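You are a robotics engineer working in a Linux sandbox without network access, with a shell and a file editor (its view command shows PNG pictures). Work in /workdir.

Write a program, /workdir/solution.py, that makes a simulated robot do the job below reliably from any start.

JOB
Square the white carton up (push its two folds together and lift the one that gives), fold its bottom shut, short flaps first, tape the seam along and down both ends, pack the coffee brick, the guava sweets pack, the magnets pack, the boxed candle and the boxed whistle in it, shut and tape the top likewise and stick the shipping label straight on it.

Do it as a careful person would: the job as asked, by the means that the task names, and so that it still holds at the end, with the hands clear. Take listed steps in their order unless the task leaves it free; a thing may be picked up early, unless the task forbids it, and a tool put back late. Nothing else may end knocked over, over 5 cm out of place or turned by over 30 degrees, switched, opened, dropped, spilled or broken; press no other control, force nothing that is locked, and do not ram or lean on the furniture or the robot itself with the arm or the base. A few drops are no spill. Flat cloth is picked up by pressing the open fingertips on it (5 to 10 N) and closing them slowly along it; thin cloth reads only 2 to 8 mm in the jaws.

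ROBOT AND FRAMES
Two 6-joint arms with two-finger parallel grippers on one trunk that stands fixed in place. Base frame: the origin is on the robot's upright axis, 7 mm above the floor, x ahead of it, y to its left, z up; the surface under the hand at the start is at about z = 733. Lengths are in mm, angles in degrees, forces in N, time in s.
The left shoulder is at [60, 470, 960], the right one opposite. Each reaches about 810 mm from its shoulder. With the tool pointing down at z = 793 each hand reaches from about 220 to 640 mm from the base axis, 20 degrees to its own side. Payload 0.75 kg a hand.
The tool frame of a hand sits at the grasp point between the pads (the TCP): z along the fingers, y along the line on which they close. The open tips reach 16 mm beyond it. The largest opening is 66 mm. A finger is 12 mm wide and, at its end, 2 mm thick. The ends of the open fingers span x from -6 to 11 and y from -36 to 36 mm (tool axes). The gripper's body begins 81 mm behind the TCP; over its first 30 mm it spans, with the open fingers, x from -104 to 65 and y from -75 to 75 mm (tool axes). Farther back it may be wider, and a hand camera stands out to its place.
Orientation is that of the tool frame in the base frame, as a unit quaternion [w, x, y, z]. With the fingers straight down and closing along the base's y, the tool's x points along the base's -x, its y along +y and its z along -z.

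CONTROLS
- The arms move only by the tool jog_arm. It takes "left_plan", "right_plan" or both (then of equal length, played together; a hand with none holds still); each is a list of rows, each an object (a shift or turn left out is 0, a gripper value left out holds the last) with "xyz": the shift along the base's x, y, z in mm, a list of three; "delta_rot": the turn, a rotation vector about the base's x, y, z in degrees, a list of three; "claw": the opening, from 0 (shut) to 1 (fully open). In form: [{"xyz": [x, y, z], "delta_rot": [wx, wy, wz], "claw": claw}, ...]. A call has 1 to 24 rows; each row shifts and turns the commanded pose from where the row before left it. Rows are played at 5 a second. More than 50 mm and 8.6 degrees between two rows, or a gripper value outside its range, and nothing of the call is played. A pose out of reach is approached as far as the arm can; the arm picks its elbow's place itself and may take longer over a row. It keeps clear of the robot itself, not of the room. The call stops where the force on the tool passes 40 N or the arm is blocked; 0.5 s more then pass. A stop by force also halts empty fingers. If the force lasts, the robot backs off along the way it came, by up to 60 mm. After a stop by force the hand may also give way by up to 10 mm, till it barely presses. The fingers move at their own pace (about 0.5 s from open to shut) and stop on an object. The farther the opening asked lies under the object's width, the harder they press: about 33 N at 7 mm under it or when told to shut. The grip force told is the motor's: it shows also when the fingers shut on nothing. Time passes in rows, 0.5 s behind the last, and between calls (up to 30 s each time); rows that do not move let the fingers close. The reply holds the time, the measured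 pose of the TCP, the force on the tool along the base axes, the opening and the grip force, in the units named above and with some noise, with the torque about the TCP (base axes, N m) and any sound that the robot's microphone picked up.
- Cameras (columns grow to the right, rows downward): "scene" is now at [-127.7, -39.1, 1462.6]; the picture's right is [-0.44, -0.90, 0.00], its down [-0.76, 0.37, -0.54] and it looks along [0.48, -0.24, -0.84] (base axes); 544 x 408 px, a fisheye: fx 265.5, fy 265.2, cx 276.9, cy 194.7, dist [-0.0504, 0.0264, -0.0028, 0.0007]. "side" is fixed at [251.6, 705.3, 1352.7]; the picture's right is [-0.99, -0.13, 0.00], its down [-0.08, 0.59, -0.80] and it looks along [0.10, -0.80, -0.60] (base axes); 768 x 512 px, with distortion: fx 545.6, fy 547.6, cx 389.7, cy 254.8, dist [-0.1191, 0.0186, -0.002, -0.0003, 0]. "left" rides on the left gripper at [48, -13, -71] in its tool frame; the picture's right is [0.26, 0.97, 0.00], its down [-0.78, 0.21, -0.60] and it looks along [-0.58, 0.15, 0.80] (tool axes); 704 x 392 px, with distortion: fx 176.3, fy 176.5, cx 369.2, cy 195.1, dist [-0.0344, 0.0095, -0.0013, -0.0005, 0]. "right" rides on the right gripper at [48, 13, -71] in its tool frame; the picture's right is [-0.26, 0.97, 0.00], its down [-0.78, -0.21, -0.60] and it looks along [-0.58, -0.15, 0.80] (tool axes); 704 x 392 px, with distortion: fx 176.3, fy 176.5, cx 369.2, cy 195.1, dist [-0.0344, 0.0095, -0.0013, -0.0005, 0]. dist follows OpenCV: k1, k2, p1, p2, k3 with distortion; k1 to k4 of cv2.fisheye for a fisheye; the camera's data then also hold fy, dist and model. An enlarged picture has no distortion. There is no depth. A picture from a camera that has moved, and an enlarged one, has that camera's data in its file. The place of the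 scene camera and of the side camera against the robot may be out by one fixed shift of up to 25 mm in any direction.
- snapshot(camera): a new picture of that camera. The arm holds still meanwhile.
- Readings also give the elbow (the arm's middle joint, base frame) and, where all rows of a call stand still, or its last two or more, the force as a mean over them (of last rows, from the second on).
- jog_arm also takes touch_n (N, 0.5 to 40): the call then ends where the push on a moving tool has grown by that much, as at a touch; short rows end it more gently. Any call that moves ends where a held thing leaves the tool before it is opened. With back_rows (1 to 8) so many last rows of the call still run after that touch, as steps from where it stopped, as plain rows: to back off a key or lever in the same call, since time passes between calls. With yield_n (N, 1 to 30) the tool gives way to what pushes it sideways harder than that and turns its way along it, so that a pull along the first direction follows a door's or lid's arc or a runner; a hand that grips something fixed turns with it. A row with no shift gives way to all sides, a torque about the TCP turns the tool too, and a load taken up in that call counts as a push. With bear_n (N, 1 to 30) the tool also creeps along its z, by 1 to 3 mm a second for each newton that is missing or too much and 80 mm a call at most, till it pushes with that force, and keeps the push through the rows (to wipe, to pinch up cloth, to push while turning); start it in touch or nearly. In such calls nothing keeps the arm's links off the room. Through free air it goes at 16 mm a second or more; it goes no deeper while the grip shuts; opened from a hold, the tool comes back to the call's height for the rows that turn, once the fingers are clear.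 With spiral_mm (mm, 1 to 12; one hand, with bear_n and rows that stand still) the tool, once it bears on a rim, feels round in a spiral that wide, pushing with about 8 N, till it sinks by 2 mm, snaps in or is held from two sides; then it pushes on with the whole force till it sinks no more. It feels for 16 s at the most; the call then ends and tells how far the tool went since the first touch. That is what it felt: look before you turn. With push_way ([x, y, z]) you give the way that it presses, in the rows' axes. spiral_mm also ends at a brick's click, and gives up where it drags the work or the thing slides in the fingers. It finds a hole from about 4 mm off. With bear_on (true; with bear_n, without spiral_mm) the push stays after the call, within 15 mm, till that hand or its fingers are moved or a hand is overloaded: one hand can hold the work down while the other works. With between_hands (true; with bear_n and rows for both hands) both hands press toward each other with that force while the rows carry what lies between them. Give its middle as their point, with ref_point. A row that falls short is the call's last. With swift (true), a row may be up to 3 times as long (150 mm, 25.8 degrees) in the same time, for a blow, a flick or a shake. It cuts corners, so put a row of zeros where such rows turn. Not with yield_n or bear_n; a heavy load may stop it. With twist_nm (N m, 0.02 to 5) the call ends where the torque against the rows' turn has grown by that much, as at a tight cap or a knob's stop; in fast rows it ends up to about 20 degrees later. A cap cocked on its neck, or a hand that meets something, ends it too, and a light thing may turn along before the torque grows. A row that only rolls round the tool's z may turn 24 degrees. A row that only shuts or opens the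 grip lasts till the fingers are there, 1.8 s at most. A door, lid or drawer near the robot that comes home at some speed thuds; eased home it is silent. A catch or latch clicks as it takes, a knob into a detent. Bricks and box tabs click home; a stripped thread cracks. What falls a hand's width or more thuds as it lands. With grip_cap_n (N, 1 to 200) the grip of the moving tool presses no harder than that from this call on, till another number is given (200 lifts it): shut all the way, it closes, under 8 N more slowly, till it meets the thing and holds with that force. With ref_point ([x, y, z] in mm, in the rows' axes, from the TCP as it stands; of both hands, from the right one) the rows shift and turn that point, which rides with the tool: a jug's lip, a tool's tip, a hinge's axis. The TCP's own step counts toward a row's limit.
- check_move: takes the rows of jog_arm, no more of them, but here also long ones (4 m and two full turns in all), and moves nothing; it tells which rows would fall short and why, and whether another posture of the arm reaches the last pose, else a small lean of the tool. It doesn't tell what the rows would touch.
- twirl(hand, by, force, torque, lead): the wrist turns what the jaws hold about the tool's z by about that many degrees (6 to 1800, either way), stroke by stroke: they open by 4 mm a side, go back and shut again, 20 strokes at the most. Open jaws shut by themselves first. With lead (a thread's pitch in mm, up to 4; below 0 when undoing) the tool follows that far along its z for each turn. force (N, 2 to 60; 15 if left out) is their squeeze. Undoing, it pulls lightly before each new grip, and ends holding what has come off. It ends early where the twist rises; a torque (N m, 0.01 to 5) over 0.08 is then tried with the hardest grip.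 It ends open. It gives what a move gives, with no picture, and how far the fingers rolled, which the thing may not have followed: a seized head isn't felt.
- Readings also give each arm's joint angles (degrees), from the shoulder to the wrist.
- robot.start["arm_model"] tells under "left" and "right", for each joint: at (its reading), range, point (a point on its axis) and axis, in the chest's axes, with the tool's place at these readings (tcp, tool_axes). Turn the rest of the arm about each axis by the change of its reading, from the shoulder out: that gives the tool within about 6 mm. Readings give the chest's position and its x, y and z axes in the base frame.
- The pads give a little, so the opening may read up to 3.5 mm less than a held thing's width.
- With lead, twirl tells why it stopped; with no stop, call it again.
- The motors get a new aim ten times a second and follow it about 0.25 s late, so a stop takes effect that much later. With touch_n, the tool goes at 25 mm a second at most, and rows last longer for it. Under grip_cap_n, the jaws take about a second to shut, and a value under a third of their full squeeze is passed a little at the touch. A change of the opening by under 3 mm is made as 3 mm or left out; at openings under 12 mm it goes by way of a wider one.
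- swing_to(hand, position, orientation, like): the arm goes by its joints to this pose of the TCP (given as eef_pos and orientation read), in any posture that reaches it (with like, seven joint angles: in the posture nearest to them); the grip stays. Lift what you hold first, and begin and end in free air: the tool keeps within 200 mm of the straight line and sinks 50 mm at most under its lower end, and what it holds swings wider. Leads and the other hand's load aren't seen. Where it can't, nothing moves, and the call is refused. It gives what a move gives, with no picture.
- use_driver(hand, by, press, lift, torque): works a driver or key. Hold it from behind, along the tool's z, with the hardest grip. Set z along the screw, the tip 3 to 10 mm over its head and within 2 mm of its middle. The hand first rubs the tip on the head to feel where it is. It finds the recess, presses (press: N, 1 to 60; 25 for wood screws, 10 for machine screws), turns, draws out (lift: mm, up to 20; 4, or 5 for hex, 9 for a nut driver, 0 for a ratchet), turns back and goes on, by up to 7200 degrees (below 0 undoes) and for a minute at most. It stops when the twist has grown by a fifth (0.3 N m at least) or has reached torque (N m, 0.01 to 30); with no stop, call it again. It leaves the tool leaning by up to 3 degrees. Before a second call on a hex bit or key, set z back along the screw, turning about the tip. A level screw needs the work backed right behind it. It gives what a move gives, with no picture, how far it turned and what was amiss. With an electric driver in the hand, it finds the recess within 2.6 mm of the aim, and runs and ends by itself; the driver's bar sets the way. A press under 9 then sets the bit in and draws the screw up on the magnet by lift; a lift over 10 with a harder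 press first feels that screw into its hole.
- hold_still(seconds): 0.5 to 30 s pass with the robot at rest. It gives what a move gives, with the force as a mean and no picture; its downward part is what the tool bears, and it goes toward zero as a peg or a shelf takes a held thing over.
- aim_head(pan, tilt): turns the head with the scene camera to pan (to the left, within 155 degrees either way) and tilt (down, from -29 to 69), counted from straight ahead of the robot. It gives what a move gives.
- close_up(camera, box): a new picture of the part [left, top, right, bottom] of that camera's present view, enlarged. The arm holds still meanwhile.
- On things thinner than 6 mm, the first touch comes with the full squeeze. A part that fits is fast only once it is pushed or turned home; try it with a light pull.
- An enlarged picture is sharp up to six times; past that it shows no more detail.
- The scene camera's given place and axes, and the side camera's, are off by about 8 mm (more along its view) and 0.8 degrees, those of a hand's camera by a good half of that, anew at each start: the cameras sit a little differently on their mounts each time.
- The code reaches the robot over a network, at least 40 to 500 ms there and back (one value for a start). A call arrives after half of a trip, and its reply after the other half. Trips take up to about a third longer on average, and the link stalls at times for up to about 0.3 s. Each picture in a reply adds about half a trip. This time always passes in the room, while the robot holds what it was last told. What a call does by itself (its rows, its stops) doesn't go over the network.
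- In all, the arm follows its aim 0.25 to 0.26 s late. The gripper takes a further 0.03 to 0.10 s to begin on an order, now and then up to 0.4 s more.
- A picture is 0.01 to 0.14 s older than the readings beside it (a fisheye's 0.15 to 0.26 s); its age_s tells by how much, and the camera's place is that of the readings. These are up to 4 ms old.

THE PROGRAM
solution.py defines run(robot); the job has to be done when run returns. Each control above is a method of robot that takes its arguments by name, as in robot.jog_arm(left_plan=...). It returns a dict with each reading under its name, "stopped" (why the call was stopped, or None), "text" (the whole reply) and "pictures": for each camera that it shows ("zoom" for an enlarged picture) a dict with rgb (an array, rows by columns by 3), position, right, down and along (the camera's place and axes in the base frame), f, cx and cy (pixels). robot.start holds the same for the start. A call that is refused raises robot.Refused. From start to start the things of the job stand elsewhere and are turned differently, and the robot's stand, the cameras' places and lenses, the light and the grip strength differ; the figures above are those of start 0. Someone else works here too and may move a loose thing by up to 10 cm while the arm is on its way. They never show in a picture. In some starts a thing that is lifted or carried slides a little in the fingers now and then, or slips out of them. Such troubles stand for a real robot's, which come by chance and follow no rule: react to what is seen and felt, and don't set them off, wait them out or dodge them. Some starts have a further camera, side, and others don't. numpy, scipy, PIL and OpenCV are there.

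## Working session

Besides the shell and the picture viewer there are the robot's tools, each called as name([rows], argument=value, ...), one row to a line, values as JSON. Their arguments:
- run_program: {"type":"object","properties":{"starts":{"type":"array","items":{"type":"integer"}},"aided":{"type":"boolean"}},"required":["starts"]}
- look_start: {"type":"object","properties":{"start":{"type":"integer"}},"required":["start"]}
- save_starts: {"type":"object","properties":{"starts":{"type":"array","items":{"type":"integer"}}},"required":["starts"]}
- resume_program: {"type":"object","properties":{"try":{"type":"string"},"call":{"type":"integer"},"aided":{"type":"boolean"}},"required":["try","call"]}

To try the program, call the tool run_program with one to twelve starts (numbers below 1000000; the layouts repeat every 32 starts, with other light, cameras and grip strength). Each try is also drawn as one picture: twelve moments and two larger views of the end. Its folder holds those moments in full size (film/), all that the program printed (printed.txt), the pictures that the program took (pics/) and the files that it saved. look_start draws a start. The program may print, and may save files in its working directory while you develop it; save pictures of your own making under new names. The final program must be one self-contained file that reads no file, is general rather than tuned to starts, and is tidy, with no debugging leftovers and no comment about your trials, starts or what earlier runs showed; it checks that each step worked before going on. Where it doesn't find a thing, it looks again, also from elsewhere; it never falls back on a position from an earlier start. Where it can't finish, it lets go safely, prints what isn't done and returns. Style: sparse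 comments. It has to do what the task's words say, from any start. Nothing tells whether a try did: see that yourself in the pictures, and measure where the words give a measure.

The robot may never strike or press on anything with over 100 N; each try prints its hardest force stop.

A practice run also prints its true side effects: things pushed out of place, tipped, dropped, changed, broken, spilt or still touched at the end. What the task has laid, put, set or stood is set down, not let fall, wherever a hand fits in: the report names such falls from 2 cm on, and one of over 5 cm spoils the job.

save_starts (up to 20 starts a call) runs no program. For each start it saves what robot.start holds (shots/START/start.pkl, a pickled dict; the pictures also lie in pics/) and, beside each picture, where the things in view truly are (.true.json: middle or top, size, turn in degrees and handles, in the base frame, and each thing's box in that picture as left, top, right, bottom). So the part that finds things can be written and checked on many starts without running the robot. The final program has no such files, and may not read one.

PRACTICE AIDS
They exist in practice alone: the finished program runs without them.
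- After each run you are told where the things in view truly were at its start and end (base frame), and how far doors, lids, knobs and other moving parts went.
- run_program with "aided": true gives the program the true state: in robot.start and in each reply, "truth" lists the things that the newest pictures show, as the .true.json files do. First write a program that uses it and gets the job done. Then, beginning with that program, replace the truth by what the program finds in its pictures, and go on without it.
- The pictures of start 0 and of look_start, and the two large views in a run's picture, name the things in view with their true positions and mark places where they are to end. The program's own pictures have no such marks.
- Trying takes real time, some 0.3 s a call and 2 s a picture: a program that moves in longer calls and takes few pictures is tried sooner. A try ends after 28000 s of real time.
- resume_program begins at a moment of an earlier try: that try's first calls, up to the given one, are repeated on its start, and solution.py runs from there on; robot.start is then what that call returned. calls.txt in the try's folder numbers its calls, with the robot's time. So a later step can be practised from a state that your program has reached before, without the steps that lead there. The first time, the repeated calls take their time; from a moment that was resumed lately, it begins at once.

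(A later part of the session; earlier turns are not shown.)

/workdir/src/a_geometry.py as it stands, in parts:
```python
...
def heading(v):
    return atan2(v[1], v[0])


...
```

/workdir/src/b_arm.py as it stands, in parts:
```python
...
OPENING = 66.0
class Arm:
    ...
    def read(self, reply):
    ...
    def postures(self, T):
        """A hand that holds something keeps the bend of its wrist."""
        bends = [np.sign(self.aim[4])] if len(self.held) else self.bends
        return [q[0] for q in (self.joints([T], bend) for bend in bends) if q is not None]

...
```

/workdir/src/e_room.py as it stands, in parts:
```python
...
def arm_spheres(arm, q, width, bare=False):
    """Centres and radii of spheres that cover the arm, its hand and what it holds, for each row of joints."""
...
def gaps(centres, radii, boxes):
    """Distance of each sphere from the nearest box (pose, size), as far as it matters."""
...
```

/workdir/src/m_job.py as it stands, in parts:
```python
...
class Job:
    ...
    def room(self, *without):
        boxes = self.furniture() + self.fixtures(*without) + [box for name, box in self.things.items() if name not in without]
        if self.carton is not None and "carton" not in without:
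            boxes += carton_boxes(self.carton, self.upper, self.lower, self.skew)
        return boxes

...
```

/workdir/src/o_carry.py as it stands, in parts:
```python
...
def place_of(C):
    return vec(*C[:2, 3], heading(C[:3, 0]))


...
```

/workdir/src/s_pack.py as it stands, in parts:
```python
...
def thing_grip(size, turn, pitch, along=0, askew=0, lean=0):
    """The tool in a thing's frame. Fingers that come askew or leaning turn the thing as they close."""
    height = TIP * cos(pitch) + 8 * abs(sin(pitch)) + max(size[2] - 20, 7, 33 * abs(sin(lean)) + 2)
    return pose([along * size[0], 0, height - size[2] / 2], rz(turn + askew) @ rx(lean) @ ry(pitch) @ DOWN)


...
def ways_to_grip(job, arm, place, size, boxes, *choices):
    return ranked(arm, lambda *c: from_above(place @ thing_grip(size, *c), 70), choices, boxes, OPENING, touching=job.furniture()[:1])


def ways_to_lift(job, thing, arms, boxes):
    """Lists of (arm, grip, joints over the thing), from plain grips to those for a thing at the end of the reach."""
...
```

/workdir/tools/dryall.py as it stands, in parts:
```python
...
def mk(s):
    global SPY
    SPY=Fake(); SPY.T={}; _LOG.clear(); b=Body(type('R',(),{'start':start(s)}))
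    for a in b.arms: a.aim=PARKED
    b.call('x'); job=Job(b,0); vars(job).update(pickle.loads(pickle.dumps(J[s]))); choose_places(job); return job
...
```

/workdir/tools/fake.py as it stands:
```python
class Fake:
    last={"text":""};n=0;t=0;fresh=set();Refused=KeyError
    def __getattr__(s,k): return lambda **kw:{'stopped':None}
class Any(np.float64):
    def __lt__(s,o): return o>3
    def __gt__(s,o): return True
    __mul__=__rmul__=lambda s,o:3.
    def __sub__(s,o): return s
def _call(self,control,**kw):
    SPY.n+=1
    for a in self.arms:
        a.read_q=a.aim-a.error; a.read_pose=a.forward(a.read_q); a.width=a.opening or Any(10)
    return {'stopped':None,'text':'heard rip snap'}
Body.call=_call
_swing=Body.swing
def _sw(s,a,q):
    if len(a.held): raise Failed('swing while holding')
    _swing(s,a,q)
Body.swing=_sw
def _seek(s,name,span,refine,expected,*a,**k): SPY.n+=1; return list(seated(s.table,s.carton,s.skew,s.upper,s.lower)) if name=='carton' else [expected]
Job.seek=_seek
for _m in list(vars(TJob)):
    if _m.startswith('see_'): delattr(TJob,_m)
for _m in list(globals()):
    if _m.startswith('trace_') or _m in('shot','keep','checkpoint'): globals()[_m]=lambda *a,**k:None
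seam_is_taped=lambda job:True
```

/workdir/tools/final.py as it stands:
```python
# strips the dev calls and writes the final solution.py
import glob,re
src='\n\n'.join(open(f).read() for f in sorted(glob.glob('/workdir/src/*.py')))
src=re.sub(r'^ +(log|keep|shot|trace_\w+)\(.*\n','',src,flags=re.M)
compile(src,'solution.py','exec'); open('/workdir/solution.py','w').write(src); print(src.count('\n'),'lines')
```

```bash
cd /workdir && cat src/g_sight.py && cat exp/full.py exp/harness.py exp/lib1.py
```

```text
# ---------------------------------------------------------------- finding the things

TABLE = vec(750, 1210)
THINGS = {"coffee brick": ((100, 55, 36), "red"), "guava sweets pack": ((100, 50, 30), "pink"), "boxed candle": ((85, 40, 38), "yellow"),
          "boxed whistle": ((60, 45, 34), "green"), "magnets pack": ((70, 50, 24), "blue")}
GUN_SOLIDS = [block((127, 20.5, 31), "red", (-88, -17, 29), 11), Solid(circle(36, 8, 54.5), 5, 54, "tape"),
              Solid(circle(36, 8, 37.5), 53, 54.3, "red"), Solid(circle(141, -52, 12, 10), 54, 58, "black"),
              Solid([*circle(141, -52, 12.5, 10), (75, -25), (80, 0)], 5, 53, "tape")]
GUN_SPAN = box_corners([370, 170, 90]) + 29 * Z
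LABEL_SOLIDS = [block((114, 76, 0.4), "white", piece=12)]
CARTON_SOLIDS = [block(size, "grey", piece=28) for _, size in carton_boxes(np.eye(4))]


def rectangle(size, middle=(0, 0)):
    return box_corners([*size[:2], 0])[::2, :2] + middle


def fit_pose(pictures, T, solids, spread, pivot=np.eye(4)):
    """The pose near T of a rigid thing; the spread is that of shifts and turns along the axes of its pivot."""
    def model(x):
        return [T @ pivot @ nudged(np.eye(4), x) @ inv(pivot)] * len(solids)
    x, found, seen = fit(pictures, solids, model, spread)
    return model(x)[0], found, seen


def on_table(shift, turn):
    return shift, shift, 0.7, 0.2, 0.2, turn


def merit(fit):
    *_, found, seen = fit
    return found - 0.45 * seen


best_fit = partial(max, key=merit)


def sure(found, seen, least):
    return found >= max(least, 0.52 * seen)


def fit_fallen(pictures, T, solids, count=20000):
    """The pose of a thing that may rest any way up, if the first picture shows its main colour at T."""
    random, ray = np.random.default_rng(0), T[:3, 3] - pictures[0].eye
    turns = Rotation.from_quat(random.normal(size=(count, 4))).as_matrix()
    spots = random.choice(np.vstack([random.choice(s.pieces[:, 0], (500, 4)).mean(1) for s in solids if s.colour == solids[0].colour]), count)
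    places = T[:3, 3] + random.uniform(-20, 50, (count, 1)) * ray / ray[2] - np.einsum("nij,nj->ni", turns, spots)
    cover = 0
    for solid, colour in zip(solids, (solids[0].colour, "not wood")):
        inner = 0.8 * random.choice(solid.pieces[:, 0], 40) + 0.2 * solid.pieces.mean((0, 1))
        shown, seen = colour_at(pictures, inner @ turns.swapaxes(1, 2) + places[:, None], colour)
        cover += (shown - 0.3 * seen).mean(1)
    fits = [(pose(places[k], turns[k]), 0, 0) for k in np.argsort(cover)[-70:]]
    for number, spread in ((70, 14), (12, 12), (4, 5)) if cover.max() > 0 else ():
        fits = sorted((fit_pose(pictures, T, solids, [spread] * 6) for T, _, _ in fits[-number:]), key=merit)
    return fits[-1]


def levelled(T, height):
    return pose([*T[:2, 3], height], rz(heading(T[:3, 0])))


def face_up(T, size):
    """The same box with its z axis up, or toward the robot if it stands on end."""
    roll = max(range(0, 360, 90), key=lambda a: T[:3, :3] @ rx(a) @ Z @ [-0.2, 0, 1])
    return T @ pose(R=rx(roll)), size[[0, 2, 1]] if roll % 180 else size


def find_platform(pictures):
    """The arms' platform ends where its even grey gives way to the table."""
    T, size = PLATFORM
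    across = np.arange(-20, 21)
    points = apply(T, size / 2 * [1, 0, 1]) + across[:, None, None] * X + np.arange(-300, 301, 4)[:, None] * Y
    changes = sum(np.abs(np.diff(np.float32(p.sample(points)), axis=0)).sum((1, 2)) for p in pictures)
    return shifted(T, across[changes.argmax()] * X), size


def find_table(picture, height):
    """Pose and size of the table's top."""
    plan = Plan(height, (0, -1000), (1100, 800), 8.0)
    T, = candidates([picture], plan, {"table": rectangle(TABLE)}, range(-30, 31), share=0.5)
    shown, seen = colour_at([picture], plan.points, "table")
    local, limits = apply(inv(T), plan.points)[..., :2], np.array([-TABLE / 2, TABLE / 2])

    def score(limits):
        return ((shown - seen / 2) * ramp(np.minimum(local - limits[0], limits[1] - local).min(2), plan.cell)).sum()

    for edge in np.eye(4).reshape(4, 2, 2):
        limits = max((limits + edge * d for d in sorted(range(-96, 97, 4), key=abs)), key=score)
    return T @ pose([*limits.mean(0), 0]), limits[1] - limits[0]


def find_leaflet(picture, top):
    """The box of the instructions that lean at the back of the table, if they are seen."""
    lean, size = pose(133 * Z, ry(27)), vec(4, 420, 297)
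    refine = partial(fit_pose, [picture], solids=[block(size, "grey", piece=24)], pivot=inv(lean))
    T = best_fit(refine(top @ pose([x, y, 0]) @ lean, spread=on_table(35, 3)) for x in (110, 170, 230) for y in range(-350, 351, 70))[0]
    T, found, seen = refine(T, spread=on_table(10, 3))
    log("leaflet", found, seen, ii(apply(inv(top), T[:3, 3])))
    return [(T, size + 12)] if found > max(20, 0.75 * seen) else []


def lying(C):
    return abs(C[2, 2]) < 0.5


def skewed(C, skew, to):
    return C @ ground_frame(np.eye(4), skew) @ inv(ground_frame(np.eye(4), to)) if lying(C) else C


def seated(height, C, skew, upper, lower):
    """The state of a carton that rests at this height. Its upper end is the one that faces up or the robot."""
    if C[2, 2] < C[2, 1]:
        C, skew, upper, lower = C @ pose(R=rx(180)), -skew, lower[[0, 3, 2, 1]], 45 * np.round(upper[[0, 3, 2, 1]] / 45)
    return shifted(C, (height - lowest(carton_boxes(C, 0 * upper, lower, skew))) * Z), skew, upper, lower


def fit_carton(pictures, C, skew, upper, lower, shift=14, turn=4, bend=6):
    """Pose, skew and folds of the carton on the table near these."""
    def state(x):
        return nudged(skewed(C, skew, skew + x[3]), vec(*x[:2], 0, 0, 0, x[2])), skew + x[3], upper + x[4:]

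    def model(x):
        T, skew, upper = state(x)
        return [T for T, _ in carton_boxes(T, upper, lower, skew)]

    loose = np.where((upper > 15) & (np.abs(upper - 90) > 3), bend, 1.0) if skew < 80 else [0.1] * 4
    x, found, seen = fit(pictures, CARTON_SOLIDS, model, [shift, shift, turn, 0.1 if skew > 85 else bend if lying(C) else 1.5, *loose])
    return *state(x), lower, found, seen


def fit_flaps(pictures, C, skew, upper, lower):
    """As fit_carton, for flaps that may stand at any angle."""
    best = fit_carton(pictures, *fit_carton(pictures, C, skew, upper, lower)[:4])
    for k, proof in ((1, 6), (3, 3), (0, 3), (2, 3)) if best[1] < 45 else ():
        if k % 2 and not lying(C) or best[2][1::2].max() < 25:
            other = best_fit(fit_carton(pictures, *best[:2], np.where(np.arange(4) == k, fold, best[2]), lower, bend=12)
                             for fold in (0, 45, 90 if k % 2 else 95))
            best = other if merit(other) > merit(best) + proof else best
    return best


def search_carton(pictures, C, skew, upper, lower):
    """As fit_flaps, for a carton that has been pushed about, has toppled or has sunk together."""
    table = lowest(carton_boxes(C, 0 * upper, lower, skew))
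    states = [seated(table, C @ pose(R=rx(roll)), skew, upper, lower) for roll in (0, 90, -90) if abs(skew) < 15 or not roll]
    if lying(C) and upper[1] < 30:
        states += [(skewed(C, skew, to), to, upper * (to < 45), lower) for to in (FLAT, 60, 30, 4) if abs(to - skew) > 5]
    for reach, step, turns in (50, 50, [0]), (180, 60, (-40, -20, 0, 20, 40)):
        moves = itertools.product(*[range(-reach, reach + 1, step)] * 2, [0], [0], [0], turns)
        fits = sorted((fit_carton(pictures, nudged(T, move), *shape, 25, 10, 10) for move in moves for T, *shape in states), key=merit)
        best = fit_flaps(pictures, *best_fit(fit_carton(pictures, *rough[:4]) for rough in fits[-6:])[:4])
        if best[4] > 0.66 * best[5]:
            break
    return best
CK='survey room square stand fold1 tape1 flip pack fold2 tape2 label tidy'.split()
def main(robot,st):
    if st is None:
        b=Body(robot); job=TJob(b,calibrate(b)); k=-1
    else: b,job,k=st
    for k in range(k+1,STOP):
        try: attempt(job,list(STEPS.values())[k],TRIES)
        except Failed: give_up(job); raise
        if not k: gauge(job); log('plan',job.places)
        checkpoint(CK[k],(b,job,k))


# ================= development harness
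import pickle, io, base64, zlib, time, traceback, json
np.set_printoptions(precision=1,suppress=True,linewidth=220)
_LOG=[]; _PICS=[]; _TRACE=[]
def ii(v): return '('+' '.join('%d'%round(x) for x in v)+')'
def _fmt(a):
    if isinstance(a,(float,np.floating)): return '%.2f'%a
    return str(a)
def log(*a): _LOG.append('%d t%.0f '%(SPY.n,SPY.t)+' '.join(map(_fmt,a)))
def gauged(t,G):
    t=dict(t)
    for k in('centre','pivot','handles'):
        if k in t: t[k]=apply(G,t[k]).round(1).tolist()
    if 'yaw' in t: t['yaw']=round(float(t['yaw']+heading(G[:3,0])),1)
    return t
def gauge(job):
    A=np.array([job.things[n][0][:3,3] for n in THINGS]+[job.label[:3,3],apply(job.gun,29*Z)]); B=np.array([SPY.T[n]['centre'] for n in [*THINGS,'shipping label','red tape gun']])
    a,b=A-A.mean(0),B-B.mean(0); M=rz(atan2(np.cross(b,a)[:,2].sum(),(a*b)[:,:2].sum())); G=pose(A.mean(0)-M@B.mean(0),M)
    SPY.T={k:gauged(t,G) for k,t in SPY.T.items()}; SPY.T['gauge']={'T':G}; log('gauge',G[:3,3],heading(M[:,0]),'worst',np.abs(apply(G,B)-A).max())
class Spy:
    def __init__(s,robot,n=0):
        s._r=robot; s.start=robot.start; s.Refused=robot.Refused; s.n=n; s.T={'right wall':{'now':2}}; s.fresh=set(); s.t=robot.start.get('time_s',0); s.note(robot.start)
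    def note(s,r):
        if r.get('truth'): s.fresh={t['name'].replace('white carton ','') for t in r['truth']}
        for t in r.get('truth') or []: s.T[t['name'].replace('white carton ','')]=gauged(t,s.T.get('gauge',{}).get('T',np.eye(4)))
    def __getattr__(s,k):
        if k.startswith('__'): raise AttributeError(k)
        def f(**kw):
            r=getattr(s._r,k)(**kw); s.n+=1; s.note(r); s.t=r.get('time_s',s.t); s.last=r
            _TRACE.append((s.n,k,{a:b for a,b in r.items() if a not in('pictures','text')},kw))
            if k not in('snapshot','close_up'):
                x=[l for l in r['text'].split('\n') if not l.startswith(('left_','right_','chest','head','time','left joints','right joints','stops so far'))]
                if x: log('TEXT',x)
            return r
        return f
class _P(pickle.Pickler):
    def persistent_id(s,o):
        if isinstance(o,Spy): return '@spy'
        if isinstance(o,(type,type(ii))) and globals().get(o.__name__) is o and o.__module__==__name__: return o.__name__
class _U(pickle.Unpickler):
    def persistent_load(s,n): return SPY if n=='@spy' else globals()[n]
def dumps(o):
    f=io.BytesIO(); _P(f).dump(o); return zlib.compress(f.getvalue(),3)
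def loads(b): return _U(io.BytesIO(zlib.decompress(b))).load()
def checkpoint(name,state):
    SPY.hold_still(seconds=.5); slim(state[0]); state[1].overview=[]
    open('ck_%s_%d.pkl'%(name,SPY.n),'wb').write(dumps((state,SPY.T))); log('CHECKPOINT',name,'real %.0f'%(time.time()-_T0))
def keep(name,*o): open('kp_%04d_%s.pkl'%(SPY.n,name),'wb').write(dumps((o,{k:SPY.T[k] for k in SPY.fresh})))
def shot(b,name,cam='side',at=None,size=300):
    if cam=='side':
        if at is None: rgb=SPY.snapshot(camera='side')['pictures']['side']['rgb']
        else:
            v=b.views['side']; uv=np.clip(v.project(box_corners([size*.6]*3)+at),0,[768,512])
            rgb=SPY.close_up(camera='side',box=[int(x) for x in np.r_[uv.min(0),uv.max(0)]])['pictures']['zoom']['rgb']
    else: rgb=(b.snapshot(cam) if at is None else b.close_up(cam,box_corners([size*.6]*3)+at)).rgb
    cv2.imwrite('v_%04d_%s.jpg'%(SPY.n,name),np.array(rgb,np.uint8)[...,::-1])
def angles():
    n=['right wall']+[a+' '+b+' flap' for b in('bottom','top') for a in('left','right','front','back')]
    v=['%d'%round(SPY.T[k]['now'])+('' if k in SPY.fresh else '?') if k in SPY.T else '-' for k in n]
    c=SPY.T.get('white carton',{})
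    v[0]=next(('%.0f'%(SPY.T[k]['now'] if k!='back wall' else 180-SPY.T[k]['now']) for k in('right wall','left wall','back wall') if k in SPY.fresh),v[0])
    return 'W%s B[%s] T[%s] at %s y%s t%s%s'%(v[0],' '.join(v[1:5]),' '.join(v[5:]),c.get('centre'),c.get('yaw'),c.get('tilt'),'' if 'white carton' in SPY.fresh else '?')
def run(robot):
    global SPY,_T0
    _T0=time.time(); SPY=Spy(robot,RESUME[1] if RESUME else 0); state=None
    if RESUME:
        state,T=loads(base64.b64decode(RESUME[0])); SPY.T={**T,**SPY.T}
    try: main(SPY,state)
    except Exception as e: log('GAVE UP',repr(e)[:150],where(e)); print(repr(e)[:80])
    log('END real %.0f'%(time.time()-_T0))
    open('log.txt','w').write('\n'.join(_LOG)+'\n'); pickle.dump(_TRACE,open('trace.pkl','wb'))
def where(e): return '>'.join(x.name+':'+str(x.lineno) for x in traceback.extract_tb(e.__traceback__)[1:] if x.name not in('check','play','<genexpr>','f','seek'))
def err(a): return offset(a.target,a.pose)
def slim(b):
    for v in b.views.values(): v.rgb=np.zeros_like(v.rgb); v.data=dict(v.data,rgb=v.rgb)
def tframe():
    """carton frame from truth: x=left, y=back, z=top"""
    T={k:SPY.T[k] for k in (SPY.fresh if sum('wall' in k or 'flap' in k for k in SPY.fresh)>3 else SPY.T)}; A,B=[],[]
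    w=next((T[k]['now'] if k!='back wall' else 180-T[k]['now'] for k in('right wall','left wall','back wall') if k in T),SPY.T['right wall']['now'])
    mid={'left':vec(122,0,0),'right':vec(-122,0,0),'back':vec(-85*cos(w),1.7+85*sin(w),0),'front':vec(85*cos(w),-1.7-85*sin(w),0)}
    for n,m in mid.items():
        k=n+' wall' if n!='front' else 'white carton'; h=46.6 if n in('left','right') else 50.6
        if 'centre' in T.get(k,()): A.append(m); B.append(T[k]['centre'])
        for e,s in(('top',1),('bottom',-1)):
            if f'{n} {e} flap' in T: A.append(m+s*h*Z); B.append(T[f'{n} {e} flap']['pivot'])
    A,B=np.array(A),np.array(B); Rm=Rotation.align_vectors(B-B.mean(0),A-A.mean(0))[0].as_matrix()
    return pose(B.mean(0)-Rm@A.mean(0),Rm)
def report(b,t):
    C=tframe(); log(t,angles().split(' at')[0],ii(C[:3,3]),'h%.0f z%s'%(heading(C[:3,0]),ii(np.degrees(np.arcsin(C[2,:3])))),'e',ii(err(b.left)[:3]),ii(err(b.right)[:3]),'F',ii(b.left.force),ii(b.right.force))
def kframe():
    C=tframe(); h=heading(C[:3,0]); return pose(C[:3,3],rz(135+wrap(h-135,180)))
def worst(arm,joints,B,w):
    if not B: return ''
    g=np.stack([gaps(*arm_spheres(arm,joints,w),[x]) for x in B],1); i=np.unravel_index(g.argmin(),g.shape)
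    return 'gap %.0f at %d/%d box%s sph%d'%(g.min(),i[0],len(joints),ii(B[i[1]][1]),i[2]) if g.min()<10 else ''
def tgun(guess):
    g=SPY.T['red tape gun']; c=np.array(g['centre'])
    if g['tilt']<2: return pose(c,rz(g['yaw']))@pose([0,0,-29])
    h=np.array(g['handles'][0])
    M=Rotation.align_vectors([c-h,guess[:3,1]],[[93,17,0],[0,1,0]])[0].as_matrix()
    return pose(c,M)@pose([0,0,-29])
def tfolds(K):
    C=tframe(); M=inv(K)@C; up,lo=np.zeros(4),np.zeros(4)
    for n,d in(('left',X),('back',Y),('right',-X),('front',-Y)):
        for e,s in(('top',1),('bottom',-1)):
            k=int(round(heading(M[:3,:3]@d)/90))%4; a=SPY.T.get(f'{n} {e} flap',{}).get('now',0)
            if s*M[2,2]>0: up[k]=a
            else: lo[-k%4]=a
    return up,lo
def nearframe(K):
    C=tframe(); C=min((C@pose(R=M) for M in(rx(0),rx(180),ry(180),rz(180))),key=lambda T:norm(offset(K,T)[3:])); return C
def overlay(p,sets,k=1,text=''):
    im=cv2.resize(p.rgb[...,::-1],None,fx=k,fy=k,interpolation=cv2.INTER_CUBIC)
    for solids,poses in sets:
        e=edge_evidence(p,solids,poses,2)
        if e:
            P=np.array(poses)[e[0]]; uv=p.project((P[:,:3,:3]@e[1][...,None])[...,0]+P[:,:3,3])
            for u,n,v in zip(uv,e[2],e[3][:,1:4].max(1)):
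                t=n[::-1]*[1,-1]*2.5; cv2.line(im,tuple(np.int32(((u-t+.5)*k-.5)*16)),tuple(np.int32(((u+t+.5)*k-.5)*16)),(0,255,0) if v>.55 else (255,0,255),1,cv2.LINE_AA,4)
    cv2.putText(im,text,(3,34),0,.55,(0,255,255)); return im
_FITS={}; _fit=fit; _sure=sure; _LOOKS=[]; _RATIO=[]; _OV=[]
def fit(pictures,solids,model,*a,**k):
    x,f,n=_fit(pictures,solids,model,*a,**k); _FITS[f,n]=(pictures,solids,model(x)); return x,f,n
def sure(f,n,*a,**k):
    r=_sure(f,n,*a,**k); _RATIO.append('%d/%d%s'%(f,n,'' if r else '!'))
    if (f,n) in _FITS:
        P,S,T=_FITS[f,n]; _OV.extend(overlay(p,[(S,T)],text=_RATIO[-1]) for p in P)
    _FITS.clear(); return r
def fresh(n): return SPY.T[n] if n in SPY.fresh else None
def d2(T,t,add=0,per=180): return '(%.0f %.0f %.0f; %.1f)'%(*(T[:3,3]-t['centre']),wrap(heading(T[:3,0])-t['yaw']-add,per)) if t else '?'
def versus(s,m,a,r):
    if m=='see_carton':
        K=nearframe(s.carton); d=offset(K,s.carton); return 'at',ii([*s.carton[:2,3],heading(s.carton[:3,0])]),'err',ii(d[[0,1,2,5]]),'skew %.0f'%s.skew,ii(s.upper),angles().split(' at')[0]
    if m=='see_gun': return d2(r@pose(29*Z),fresh('red tape gun'),0,360),
    if m=='see_label': return d2(r,fresh('shipping label'),90,360),
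    if m=='see_thing': return a[0][:9],d2(r[0],fresh(a[0])),ii(r[1][1:])
    if m=='see_held': return a[0][:9],d2(a[1].pose@inv(r),fresh(a[0])),'slid',ii(offset(a[2],r))
    if m=='see_held_gun':
        G=a[0].pose@inv(r); return 'roller err',ii(apply(G,ROLLER)-apply(tgun(G),ROLLER)),'slid',ii(offset(a[1],r)),a[0].width
    if m=='see_held_label': return 'grip',ii(r[:3,3]),fresh('shipping label')
    if m=='see_stuck_label': return ii(r[:3,3]),heading(r[:3,0]),d2(s.lid@r,fresh('shipping label'),90,360)
    return r,
class TJob(Job):
    def look(s,*a,**k):
        p=Job.look(s,*a,**k); q=Picture(dict(p.data,rgb=p.rgb)); q.pose,q.spheres,q.boxes=p.pose,p.spheres,p.boxes; _LOOKS.append((a[0],q)); return p
def _wrap(m):
    def f(s,*a,**k):
        slim(s.body); before=dumps((s,m,a,k)); _LOOKS.clear(); _RATIO.clear(); _OV.clear(); r=None
        try:
            r=getattr(Job,m)(s,*a,**k); return r
        finally:
            try: v=versus(s,m,a,r) if r is not None else ('FAILED',)
            except Exception as e: v=(repr(e),)
            log(m,*_RATIO,*v)
            if _LOOKS: keep(m,before,list(_LOOKS))
            for i,im in enumerate(_OV): cv2.imwrite('o_%04d_%d.jpg'%(SPY.n,i),im)
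    setattr(TJob,m,f)
for _m in dir(Job):
    if _m.startswith('see_'): _wrap(_m)
def trace_square(job,F,end,tips):
    L,R=job.body.arms; log('sq',end,angles().split(' B')[0],'tips',*[t[1:] for t in tips],'d %.0f'%norm(tips[0]-tips[1]),'F',ii(L.force),ii(R.force))
def trace_gun(job,grip):
    R=job.body.right; K=inv(job.lid); G=R.pose@inv(grip)
    log('aim',ii(apply(K@R.target@inv(grip),ROLLER)),'read',ii(apply(K@G,ROLLER)),'true' if 'red tape gun' in SPY.fresh else '?',ii(apply(K@tgun(G),ROLLER)),'F',ii(K[:3,:3]@R.force),R.width,ii(offset(job.carton,kframe())[[0,1,5]]))
def trace_thing(job,n,place,arm):
    t=SPY.T[n]; log(n,'' if n in SPY.fresh else '?','in K',ii(apply(inv(job.carton),t['centre'])),'want',ii(apply(inv(job.carton),place[:3,3])),'yaw',wrap(t['yaw']-heading(job.carton[:3,0]),180),'tilt',t['tilt'],'e',ii(err(arm)),arm.width,'carton',ii(offset(job.carton,kframe())[[0,1,5]]))
def trace_flaps(job,t):
    L,R=job.body.arms; log(t,angles().split(' at')[0],ii(offset(job.carton,kframe())[[0,1,2,5]]),'e',ii(err(L)[:3]),ii(err(R)[:3]),'F',ii(L.force),ii(R.force),L.width,R.width)
def trace_label(job,t):
    b=job.body; L,R=b.arms; l=SPY.T['shipping label']; K=inv(job.lid); log(t,'' if 'shipping label' in SPY.fresh else '?',apply(K,l['centre']),'yaw %.0f'%wrap(l['yaw']+90-heading(job.lid[:3,0]),180),'tilt',l['tilt'],vec(*l['foot_top_z'])-job.lid[2,3],'tips',ii(apply(K@L.pose,[3,0,16])),ii(apply(K@R.pose,[3,0,16])),'F',ii(L.force),ii(R.force),R.width,{k:v for k,v in l.items() if k not in('name','centre','size','yaw','tilt','foot_top_z')})
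def trace_tape(job,pictures,cover):
    log('tape',*map(ii,100*np.array(cover))); keep('tape',job.lid,[(dict(p.data,rgb=p.rgb),p.pose) for p in pictures])
    s=np.arange(-200,200,.5); u=np.arange(-50,50,.5)[:,None]; e=np.maximum(np.abs(s)-124,0)
    P=apply(job.lid,np.stack([-np.clip(s,-124,124)+0*u,u+0*s,-e+0*u],-1)); im=np.where((s<-124)[:,None],pictures[1].sample(P),np.where((s>124)[:,None],pictures[2].sample(P),pictures[0].sample(P)))[...,::-1].copy()
    im[100,::6]=255,255,0; im[::6,[72,112,152,648,688,728]]=255,255,0; cv2.imwrite('v_%04d_tape.jpg'%SPY.n,im)
```

```bash
cd /workdir && python3 tools/final.py && (timeout 560 python3 tools/dryall.py 2>&1 | tail -40)
```

```text
2647 lines
0: 467c room+3 pack+1
1: 455c room+1 pack+2
2: 488c room+5
3: 427c room+2
4: 409c
5: 427c pack+1
6: 483c room+5
7: 468c room+2 pack+2
8: 508c room+6 pack+1
9: 488c room+5
10: 471c room+4
11: 485c room+5
12: 499c room+5 pack+1
13: 463c room+2 pack+1
14: 465c room+3 pack+1
15: 456c room+3
16: 481c room+4 pack+1
17: 434c room+1 pack+1
18: 456c room+2 pack+1
19: 418c
20: 416c
21: 422c pack+1
22: 450c room+2 pack+1
23: 265c room+1 FAIL pack: Failed('no hand can take the guava sweets pack to the carton') fill:62 ['guava sweets pack']
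24: 479c room+4 pack+1
25: 424c pack+1
26: 430c room+1
27: 443c room+2 pack+1
28: 538c room+5 pack+3 pack 22s
29: 417c
30: 455c room+2 pack+1
31: 460c room+3
```

```bash
cd /workdir && cat src/s_pack.py src/l_places.py
```

```text
# ---------------------------------------------------------------- packing

SLOTS = {"coffee brick": (57, -37, 0), "guava sweets pack": (-55, -37, 0), "boxed candle": (55, 40, 0),
         "boxed whistle": (-40, 40, 0), "magnets pack": (55, -37, 36)}
GENTLE_GRIP = 12


def thing_grip(size, turn, pitch, along=0, askew=0, lean=0):
    """The tool in a thing's frame. Fingers that come askew or leaning turn the thing as they close."""
    height = TIP * cos(pitch) + 8 * abs(sin(pitch)) + max(size[2] - 20, 7, 33 * abs(sin(lean)) + 2)
    return pose([along * size[0], 0, height - size[2] / 2], rz(turn + askew) @ rx(lean) @ ry(pitch) @ DOWN)


def hold_thing(arm, grip, size):
    centres = [(x * (size[0] - size[1]) / 2, 0, 0) for x in (-1, 0, 1)]
    arm.held = np.c_[apply(inv(grip), centres), [norm(size[1:]) / 2] * 3]


def slot_pose(name, size, turn, lean):
    """A thing in the carton's frame, tipped toward the middle on its inner edge so that the hand fits in."""
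    row = np.sign(SLOTS[name][1])
    edge = SLOTS[name] + vec(0, -row * size[1] / 2, 1.5 * BOARD - HALF_HEIGHT + 1)
    return pose(edge, rx(row * lean)) @ pose(size * [0, row, 1] / 2, rz(turn))


def ways_to_grip(job, arm, place, size, boxes, *choices):
    return ranked(arm, lambda *c: from_above(place @ thing_grip(size, *c), 70), choices, boxes, OPENING, touching=job.furniture()[:1])


def ways_to_lift(job, thing, arms, boxes):
    """Lists of (arm, grip, joints over the thing), from plain grips to those for a thing at the end of the reach."""
    place, size = thing
    turns = range(0, 360, 90 if size[0] < OPENING - 5 else 180)

    def fits(arm, hold):
        q = arm.postures(place @ thing_grip(size, *hold))[0]
        return not any(hold[3:]) or gaps(*arm_spheres(arm, q, OPENING), [(place, size)]).min() > 0

    def cost(score, hold):
        return np.abs(hold[1:]) @ [1 / 15, 15, 1 / 6, 1 / 4] - min(score, 8)

    for choices in (((0, 180), range(-60, 61, 15), (0, -0.2, 0.2), [0], [0]),
                    (turns, range(-60, 61, 15), (0, -0.2, 0.2), (0, -12, 12, -24, 24), (0, -9, 9, -17, 17, -22, 22))):
        ways = []
        for arm in arms:
            found = ways_to_grip(job, arm, place, size, boxes, *choices)
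            found = sorted((w for w in found if w[0] > -3 and fits(arm, w[1])), key=lambda w: cost(*w[:2]))
            ways += [(arm, hold, q) for _, hold, q in found[:4]]
        yield ways


def ways_into_carton(job, name, C):
    """For each arm and pitch of the grip with which a thing goes into its slot: the score and how it lies there."""
    size, boxes = job.things[name][1], carton_boxes(C)
    walls = [job.platform] + boxes[::3] + boxes[1::3]
    ways = {}
    for arm, pitch in itertools.product(job.body.arms, range(-30, 31, 10)):
        def way(*lie):
            return from_above(C @ slot_pose(name, size, *lie) @ thing_grip(size, 0, pitch), 200 - SLOTS[name][2])
        found = ranked(arm, way, [(0, 180), (16, 19)], walls, size[1] + 8)
        if found and found[0][0] > -9:
            ways[arm, pitch] = found[0]
    return ways


def packing_plan(job, name, place, ways, boxes):
    """Score, arm, grip, joints over the thing and lie in the slot, for a thing that lies at this place."""
    plans = [(min(score - 6, fit) + 0.2 * fit, arm, grip, q, ((lie[0] + grip[0]) % 360, lie[1]))
             for (arm, pitch), (fit, lie, there) in ways.items()
             for score, grip, q in ways_to_grip(job, arm, place, job.things[name][1], boxes, (0, 180), [pitch])
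             if score > 0 and q[4] * there[4] > 0]
    return max(plans, key=lambda plan: plan[0], default=None)


def pick(job, name, arm, hold, q):
    body = job.body
    job.park(body.other(arm))
    job.fly((arm, q, OPENING))
    place, size = job.see_thing(name, arm)
    grip = thing_grip(size, *hold)
    body.line(arm, shifted(place @ grip, size[2] * Z), step=15)
    body.settle(arm)
    body.line(arm, place @ grip, step=8)
    body.settle(arm, within=6, tries=2)
    body.grip(arm, 0, grip_cap_n=GENTLE_GRIP)
    log("picked", name, arm.width, err(arm))
    if not -9 < arm.width - size[0 if hold[0] % 180 else 1] < 4 + 10 * any(hold[3:]):
        raise Failed(f"the {name} is not in the fingers")
    grip = thing_grip(size, *hold[:3])
    hold_thing(arm, grip, size)
    job.carried = name, arm, grip
    body.line(arm, shifted(arm.target, 70 * Z), step=15)
    return grip


def put(job, name, arm, grip, place, height):
    body, size = job.body, job.things[name][1]
    job.fly((arm, from_above(place @ grip, height), None), without=[name])
    body.settle(arm, within=2.5)
    grip = job.see_held(name, arm, grip)
    body.line(arm, *from_above(shifted(place @ grip, 25 * Z), height - 25), step=15)
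    body.line(arm, place @ grip, step=5, learn=False)
    body.grip(arm, arm.width + 9)
    arm.held, job.carried = Arm.held, None
    job.things[name] = place, size
    body.line(arm, shifted(place @ grip, height * Z), step=15)
    trace_thing(job, name, place, arm)


def free_spots(job, name, xs, ys, z, keep_free):
    """Poses for a thing outside these boxes, with room for fingers beside it and beside the others; the handiest first."""
    size = job.things[name][1]
    solid = job.room("carton", name)[2:]
    keep_free = keep_free + [(T, s + [0, 44, 0]) for other, (T, s) in job.things.items() if other != name]
    grid = list(itertools.product(np.linspace(-0.5, 0.5, 5), np.linspace(-0.5, 0.5, 5), [0]))
    poses = np.array([pose([x, y, z + size[2] / 2], rz(turn)) for x, y, turn in itertools.product(xs, ys, range(-90, 90, 15))])

    def spread(extent):
        return (extent * grid) @ poses[:, :3, :3].swapaxes(1, 2) + poses[:, None, :3, 3]

    foot, fingers = spread(size + 12), spread(vec(40, size[1] + 50, 0))
    room = np.min([gaps(foot, 0, solid + keep_free), gaps(fingers, 0, solid), job.inland(foot) - 6], (0, 2))
    outward = poses[:, :3, 3] - job.body.left.shoulder
    scores = np.minimum(room, 12) - np.abs(wrap(heading(poses[:, :3, 0].T) - heading(outward.T), 180)) / 30 - norm(outward[:, :2] - [270, -50], axis=1) / 25
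    return [poses[k] for k in np.argsort(-scores) if room[k] > 0]


def drag_thing(job, name):
    """Slides a thing that the fingers cannot get around to where they can."""
    place, size = job.things[name]
    boxes = job.room(name)[1:]

    def way(by, turn, pitch, lean):
        press = fingertip(apply(place, size * Z / 2), rz(heading(by) + turn) @ rx(lean) @ ry(pitch) @ DOWN)
        return from_above(press, 45) + from_above(shifted(press, by), 45)[::-1]

    shifts = [rz(head) @ X * length for length in (50, 80) for head in range(0, 360, 30)]
    for by in sorted(shifts, key=lambda by: norm(place[:2, 3] + by[:2] - [380, place[1, 3]])):
        if min(distance_between((shifted(place, by * k), size), boxes) for k in (0.5, 1)) > 5:
            for arm in job.body.arms:
                ways = ranked(arm, way, [[by], (0, 180), (0, -10, 10), (0, -5, 5)], boxes, 30)
                if ways and ways[0][0] > -3 and any(ways_to_lift(job, (shifted(place, by), size), [arm], boxes)):
                    log("plan drag", name[:9], arm.name, ways[0][:2])
                    job.park(job.body.other(arm))
                    job.fly((arm, ways[0][2], 30))
                    place, size = job.see_thing(name, arm)
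                    job.body.settle(arm)
                    press_and_slide(job.body, {arm: way(*ways[0][1])}, 6)
                    job.things[name] = shifted(place, by), size
                    job.see_thing(name, arm, anywhere=True)
                    return True
    return False


def move_aside(job, name, C, ways, keep_free):
    """Sets a thing down outside these boxes: where it can be packed from, or else where the left hand gets it."""
    place, size = job.things[name]
    boxes = job.room(name)[1:]
    if not any(ways_to_lift(job, (place, size), job.body.arms, boxes)):
        return drag_thing(job, name)

    def nearer(T):
        return np.diff(norm([T[:3, 3], place[:3, 3]] - job.body.left.shoulder, axis=1)) > 40

    later = job.room("carton", name)[1:] + carton_boxes(C)
    carton = [(T, s + 20) for T, s in carton_boxes(job.carton, job.upper, job.lower, job.skew)]
    on_table = free_spots(job, name, range(250, 620, 15), range(-200, 560, 15), job.table, keep_free + carton)
    ready = (T for T in on_table[::len(on_table) // 150 + 1] if packing_plan(job, name, T, ways, later))
    handy = [T for T in on_table[:60:5] if nearer(T) or distance_between((place, size), keep_free + carton) < 0]
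    between_hands = partial(free_spots, job, name, range(250, 400, 30), range(-75, 91, 30))
    relays = between_hands(job.table, carton)
    if job.skew > 75:
        relays += [T for T in between_hands(job.table + 12, []) if job.on_flat_carton(T, 45)]
    spots = [*itertools.islice(ready, 12), *handy, *filter(nearer, relays[::len(relays) // 25 + 1])]
    goals = [T @ pose(R=rz(turn)) for T in spots for turn in (0, 180)]
    for lifts in ways_to_lift(job, (place, size), job.body.arms, boxes):
        for T, (arm, hold, q) in itertools.product(goals, lifts):
            if any(score > 0 and q[4] * there[4] > 0 for score, _, there in ways_to_grip(job, arm, T, size, boxes, *[[c] for c in hold[:3]])):
                log("plan aside", name[:9], arm.name, hold, ii(place[:2, 3]), ii(T[:2, 3]))
                put(job, name, arm, pick(job, name, arm, hold, q), T, 70)
                job.see_thing(name, arm, anywhere=True)
                return True
    return False


def make_room(job):
    """Moves the things that lie in the way of the work, or that could not be got at later."""
    C, W = [carton_pose(x, y, job.table + UPRIGHT, head) for x, y, head in (job.places["packing"], job.places["work"])]
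    area = squaring_area(job, job.places["squaring"])
    area += [patch(job, job.places["work"], 300, 230), patch(job, job.places["packing"], 310, 290, (0, -10))]
    ways = {name: ways_into_carton(job, name, C) for name in SLOTS}

    def misplaced(name):
        thing, others = job.things[name], job.room("carton", name)[1:]
        return distance_between(thing, area) < 0 or not (
            any(ways_to_lift(job, thing, [job.body.left], others + carton_boxes(C)))
            or packing_plan(job, name, thing[0], ways_into_carton(job, name, W), others + carton_boxes(W)))

    for _ in range(12):
        names = sorted(SLOTS, key=lambda name: norm(job.things[name][0][:3, 3] - job.carton[:3, 3]))
        if not any(misplaced(name) and move_aside(job, name, C, ways[name], area) for name in names):
            break
    log("plan left", [n for n in SLOTS if misplaced(n)])


def pack_one(job):
    """Packs the next thing that a hand can take to its slot, or else moves one to where it can."""
    names = [name for name in SLOTS if name in job.things and (not SLOTS[name][2] or "coffee brick" in job.packed)]
    ways = {name: ways_into_carton(job, name, job.carton) for name in names}
    for name in names:
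        place, size = job.things[name]
        plan = packing_plan(job, name, place, ways[name], job.room(name)[1:])
        if plan:
            score, arm, hold, q, lie = plan
            log("plan", name[:9], arm.name[0], hold, round(score))
            grip = pick(job, name, arm, hold, q)
            put(job, name, arm, grip, job.see_carton() @ slot_pose(name, size, *lie), 200 - SLOTS[name][2])
            job.packed[name] = job.things.pop(name)
            return True
    return any(move_aside(job, name, job.carton, ways[name], []) for name in names)
# ---------------------------------------------------------------- where the work is done


def patch(job, place, length, depth, middle=(0, 0)):
    """A box on the table, around or beside the carton's place (x, y, heading)."""
    return carton_pose(*place[:2], job.table + 15, place[2]) @ pose([*middle, 0]), vec(length, depth, 400)


def distance_between(box, boxes):
    T, size = box
    grid = [np.linspace(-s / 2, s / 2, int(s / 12) + 2) for s in size[:2]]
    return gaps(apply(T, list(itertools.product(*grid, [0]))), 0, boxes).min()


def squaring_area(job, place):
    """What the flat carton sweeps on its way to a place, and the room for the fingers at its folds."""
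    return ([patch(job, at, 420, 274) for at in np.linspace(place_of(job.carton), place, 4)[1:-1]]
            + [patch(job, place, 440, 294), patch(job, place, 540, 80, (-10, 0))])


def choose_places(job):
    """The arms serve the carton only near these places; of them the ones with most room are taken."""
    fixtures = job.fixtures()

    def footing(place, length, depth):
        T, size = patch(job, place, length, depth)
        return min(job.inland(apply(T, box_corners(size))).min(), 0)

    def for_squaring(place):
        area = squaring_area(job, place)
        room = min(distance_between(box, area) for box in fixtures)
        moves = sum(distance_between(box, area) < 0 for box in job.things.values())
        return min(room, 8) + 2 * min(room, 0) + footing(place, 480, 40) - 3 * moves - distance_from(job.carton, place) / 25

    def for_work(place):
        area = [patch(job, place, 250, 180), patch(job, place, 110, 80, (-175, 0))]
        room = min(distance_between(box, area) for box in fixtures)
        return min(room, 30) + min(room, 12) + footing(place, 220, 150) - abs(place[0] - 365) / 8 - abs(place[1] + 140) / 5

    def for_packing(place):
        room = min(distance_between(box, [patch(job, place, 250, 180)]) for box in fixtures)
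        return min(room, 60) + footing(place, 240, 200) - abs(place[0] - 335) / 5

    grid = itertools.product
    job.places = {
        "squaring": max([(least + more, y, head) for (least, head), more, y in
                         grid([(378, 74), (366, 78), (384, 82), (404, 86)], (0, 15, 30, 50), range(-160, 21, 20))], key=for_squaring),
        "work": max([(x, y, 108 + (y + 140) / 7) for x, y in grid(range(315, 396, 10), range(-170, -104, 10))], key=for_work),
        "packing": max([(x, 15 + (x - 335) * 0.6, 97) for x in range(315, 396, 10)], key=for_packing)}
```

```bash
cd /workdir && sed -n '/^def entry/,$p' src/e_room.py; cat tools/dryall.py
```

```text
def entry(arm, poses):
    """Joints at the first of these poses from which the arm can follow them all, or None."""
    path = [poses[0]] + through(poses)
    tracks = [np.array(t) for t in (arm.track(path, q) for q in arm.postures(poses[0])) if t is not None]

    def cost(t):
        return joint_distance(t[0], arm.aim) + 20 * max(0, np.abs(t[:, [3, 5]]).max() - 155)

    return min(tracks, key=cost)[0] if tracks else None


def ease(arm, joints, boxes, width, others=(), touching=()):
    """Scores a path: clear of boxes, the other arm's spheres, the joints' limits and the straight wrist.

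    The fingertips may meet the `touching` boxes."""
    some = joints[np.unique(np.linspace(0, len(joints) - 1, 9).astype(int))]
    centres, radii = arm_spheres(arm, some, width)
    clear = min(15, gaps(centres, radii, boxes).min(), gaps(centres[:, radii > 8], radii[radii > 8], touching).min(),
                *[gap_between((centres, radii), other).min() - 5 for other in others])
    if gaps(centres, radii, [PLATFORM]).min() < 30:  # the robot keeps off its platform by the motors' readings
        clear = min(clear, gaps(*arm_spheres(arm, some - arm.error, width, bare=True), [PLATFORM]).min() + 2)
    read = joints - arm.error
    room = np.minimum(read - JOINT_MIN - [0, 0, 5, 0, 0, 0], JOINT_MAX - read).min()
    straight = np.abs(joints[:, 4]).min()
    return (clear + 0.6 * min(room - 12, 0) + 0.6 * min(straight - 22, 0) - 3 * (joints[0, 4] * arm.aim[4] < 0)
            - 0.01 * joint_distance(joints[0], arm.aim))


def ranked(arm, plan, choices, *surroundings, **more):
    """Score, arguments and first joints of each way to follow the poses that plan() gives, the easiest first."""
    found = []
    for choice in itertools.product(*choices):
        poses = plan(*choice)
        for q in arm.postures(poses[0]):
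            joints = arm.track([poses[0]] + through(poses, 50, 12), q)
            if joints is not None:
                found.append((ease(arm, joints, *surroundings, **more), choice, q))
    return sorted(found, key=lambda f: -f[0])


def easiest(arm, plan, choices, *surroundings, enough=np.inf):
    """Of ways that are easy enough, the one with the smallest arguments is taken."""
    found = ranked(arm, plan, choices, *surroundings)
    if not found:
        raise Failed(f"the {arm.name} arm does not reach")
    score, choice, q = max(found, key=lambda way: (min(way[0], enough), -norm(way[1])))
    log("easiest", arm.name, choice, score, ii(q), worst(arm, arm.track(plan(*choice)[:1] + through(plan(*choice), 50, 12), q), *surroundings[:2]))
    return choice, q
import os; os.environ['OMP_NUM_THREADS']=os.environ['OPENBLAS_NUM_THREADS']='1'
exec(open('/workdir/tools/load.py').read()); exec(open('/workdir/tools/fake.py').read())
J=pickle.load(open('/workdir/shots/jobs.pkl','rb')); V='-v' in sys.argv
def mk(s):
    global SPY
    SPY=Fake(); SPY.T={}; _LOG.clear(); b=Body(type('R',(),{'start':start(s)}))
    for a in b.arms: a.aim=PARKED
    b.call('x'); job=Job(b,0); vars(job).update(pickle.loads(pickle.dumps(J[s]))); choose_places(job); return job
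def one(s):
    job=mk(s); t0=time.time(); out=''
    for name,f in list(zip('survey room square stand fold1 tape1 flip pack fold2 tape2 label tidy'.split(),STEPS.values()))[1:int(os.environ.get('STOP',99))]:
        n=len(_LOG); t1=time.time()
        try: f(job)
        except Exception as e:
            fr=[x for x in traceback.extract_tb(e.__traceback__)[1:] if not isinstance(e,Failed) or x.filename[13:14]>'m']; out+=f' FAIL {name}: {e!r} '+'>'.join(f'{x.name}:{x.lineno}' for x in fr[-3:]); break
        finally:
            low=[float(re.search(r'\) (-?[\d.]+) \(',l)[1]) for l in _LOG[n:] if 'easiest' in l]; k=sum('aside' in l for l in _LOG[n:])
            if low and min(low)<-2: out+=' %s%.0f'%(name,min(low))
            if k: out+=f' {name}+{k}'
            if time.time()-t1>15: out+=' %s %.0fs'%(name,time.time()-t1)
    return f'{s}: {SPY.n}c'+out+''.join(l[l.index(' ['):] for l in _LOG if 'plan left' in l and '[]' not in l)+V*('\n'+str(job.places)+'\n'+'\n'.join(l for l in _LOG if 'easiest' in l or 'plan' in l))
import re,multiprocessing
if __name__=='__main__':
    with multiprocessing.Pool(2) as P:
        for r in P.imap(one,[int(a) for a in sys.argv[1:] if a!='-v'] or range(32)): print(r,flush=True)
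```

```bash
cd /workdir && python3 tools/dryall.py 23 -v | grep -v easiest; cat > /tmp/a.py <<'E'
__name__='x'
exec(open('/workdir/tools/dryall.py').read())
job=mk(23)
print(job.table, job.top, job.leaflet)
for n,(T,s) in job.things.items(): print(n,T[:3,3],heading(T[:3,0]))
print('gun',job.gun[:3,3],heading(job.gun[:3,0]),'label',job.label[:3,3],'carton',place_of(job.carton))
E
python3 /tmp/a.py; sed -n '/^def press_and_slide/,/^def slide_carton/p' src/o_carry.py
```

```text
23: 265c room+1 FAIL pack: Failed('no hand can take the guava sweets pack to the carton') fill:62 ['guava sweets pack']
{'squaring': (366, -100, 78), 'work': (335, -130, 109.42857142857143), 'packing': (335, 15.0, 97)}
1 t0 plan aside boxed whi left (0, 0, 0, 0, 0) (467 124) (325 415)
15 t0 plan left ['guava sweets pack']
183 t0 plan coffee br l (0, 20) 3
202 t0 plan boxed can r (0, -30) 5
217 t0 plan boxed whi l (0, 20) 5
232 t0 plan magnets p l (0, 20) 7
732.0 (array([[   0.98,    0.19,    0.  ,  527.22],
       [  -0.19,    0.98,    0.  , -138.57],
       [   0.  ,    0.  ,    1.  ,  732.  ],
       [   0.  ,    0.  ,    0.  ,    1.  ]]), array([ 758., 1206.])) [(array([[  0.88,   0.18,   0.45, 761.75],
       [ -0.16,   0.98,  -0.08, -13.32],
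       [ -0.45,  -0.  ,   0.89, 865.06],
       [  0.  ,   0.  ,   0.  ,   1.  ]]), array([ 16., 432., 309.]))]
coffee brick [410. 253. 750.] -165.0
guava sweets pack [661. 194. 747.] -116.00000000000001
boxed candle [ 547. -100.  751.] 70.0
boxed whistle [467. 124. 749.] -26.0
magnets pack [513. 206. 744.] 174.0
gun [ 346.26 -454.98  731.98] -0.03788115650009163 label [ 551. -283.  807.] carton [ 367.79 -104.39   79.  ]
def press_and_slide(body, ways, force):
    """Each arm's way leads down onto a thing, along the table and up again."""
    body.lines(*[(a, w[1]) for a, w in ways.items()], step=10, learn=False)
    body.play(*[Stroke(a, [a.aim] * 2, push=pushing(-force * Z)) for a in ways])
    goals = {a: nudged(a.pose, offset(w[1], w[2])) for a, w in ways.items()}
    for _ in range(4):
        short = {a: offset(a.pose, goals[a]) * [1, 1, 0, 0, 0, 1] for a in ways}
        rows = int(max(map(norm, short.values())) / 7 + 0.5)
        paths = {a: a.track([nudged(a.target, short[a] * k) for k in np.linspace(0, 1, rows + 1)]) for a in ways}
        if not rows or any(path is None for path in paths.values()):
            break
        body.play(*[Stroke(a, paths[a], push=pushing(-force * Z)) for a in ways])
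    body.lines(*[(a, w[3]) for a, w in ways.items()])


def slide_carton(job, place):
```

View /workdir/shots/23/pics/000_scene.png

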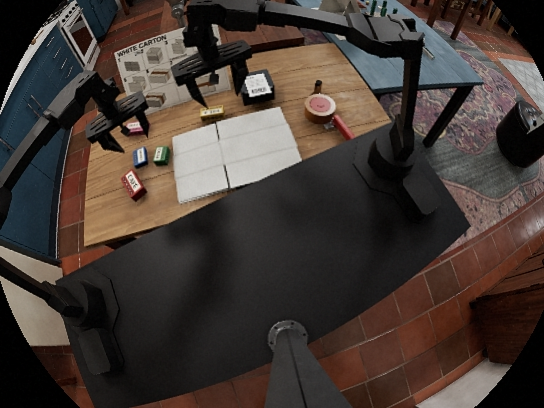

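```bash
cd /workdir && cat > /tmp/a.py <<'E'
__name__='x'
exec(open('/workdir/tools/dryall.py').read())
job=mk(23); name='guava sweets pack'; place,size=job.things[name]; arm=job.body.left
boxes=job.room(name)[1:]
f=ways_to_grip(job,arm,place,size,boxes,(0,180), range(-60, 61, 15), (0, -0.2, 0.2), (0, -12, 12, -24, 24), (0, -9, 9, -17, 17, -22, 22,-27,27))
print(len(f))
for s,h,q in f[:400]:
    q1=arm.postures(place @ thing_grip(size, *h))[0]
    g=gaps(*arm_spheres(arm, q1, OPENING), [(place, size)]).min()
    if g>-1.5: print(round(s,1),h,round(g,1))
print([len(w) for w in ways_to_lift(job,(place,size),job.body.arms,boxes)])
E
python3 /tmp/a.py | tail -30; sed -n '/^def from_above/,/^$/p' src/*.py
```

```text
324
7.1 (0, 0, 0.2, 0, 22) -0.9
7.1 (180, 0, 0.2, 0, -22) -0.9
7.0 (180, 0, 0, 0, -22) -0.9
7.0 (0, 0, 0, 0, 22) -0.9
6.9 (180, 0, -0.2, 0, -22) -0.9
6.8 (0, 0, -0.2, 0, 22) -0.9
6.7 (0, 0, 0, 12, 22) -1.3
6.7 (180, 0, 0.2, -12, -22) -1.3
6.7 (0, 0, -0.2, 12, 22) -1.3
6.6 (0, 0, 0.2, 12, 22) -1.3
6.6 (180, 0, 0, -12, -22) -1.3
[0, 0]
def from_above(T, height):
    return [shifted(T, height * Z), T]
```

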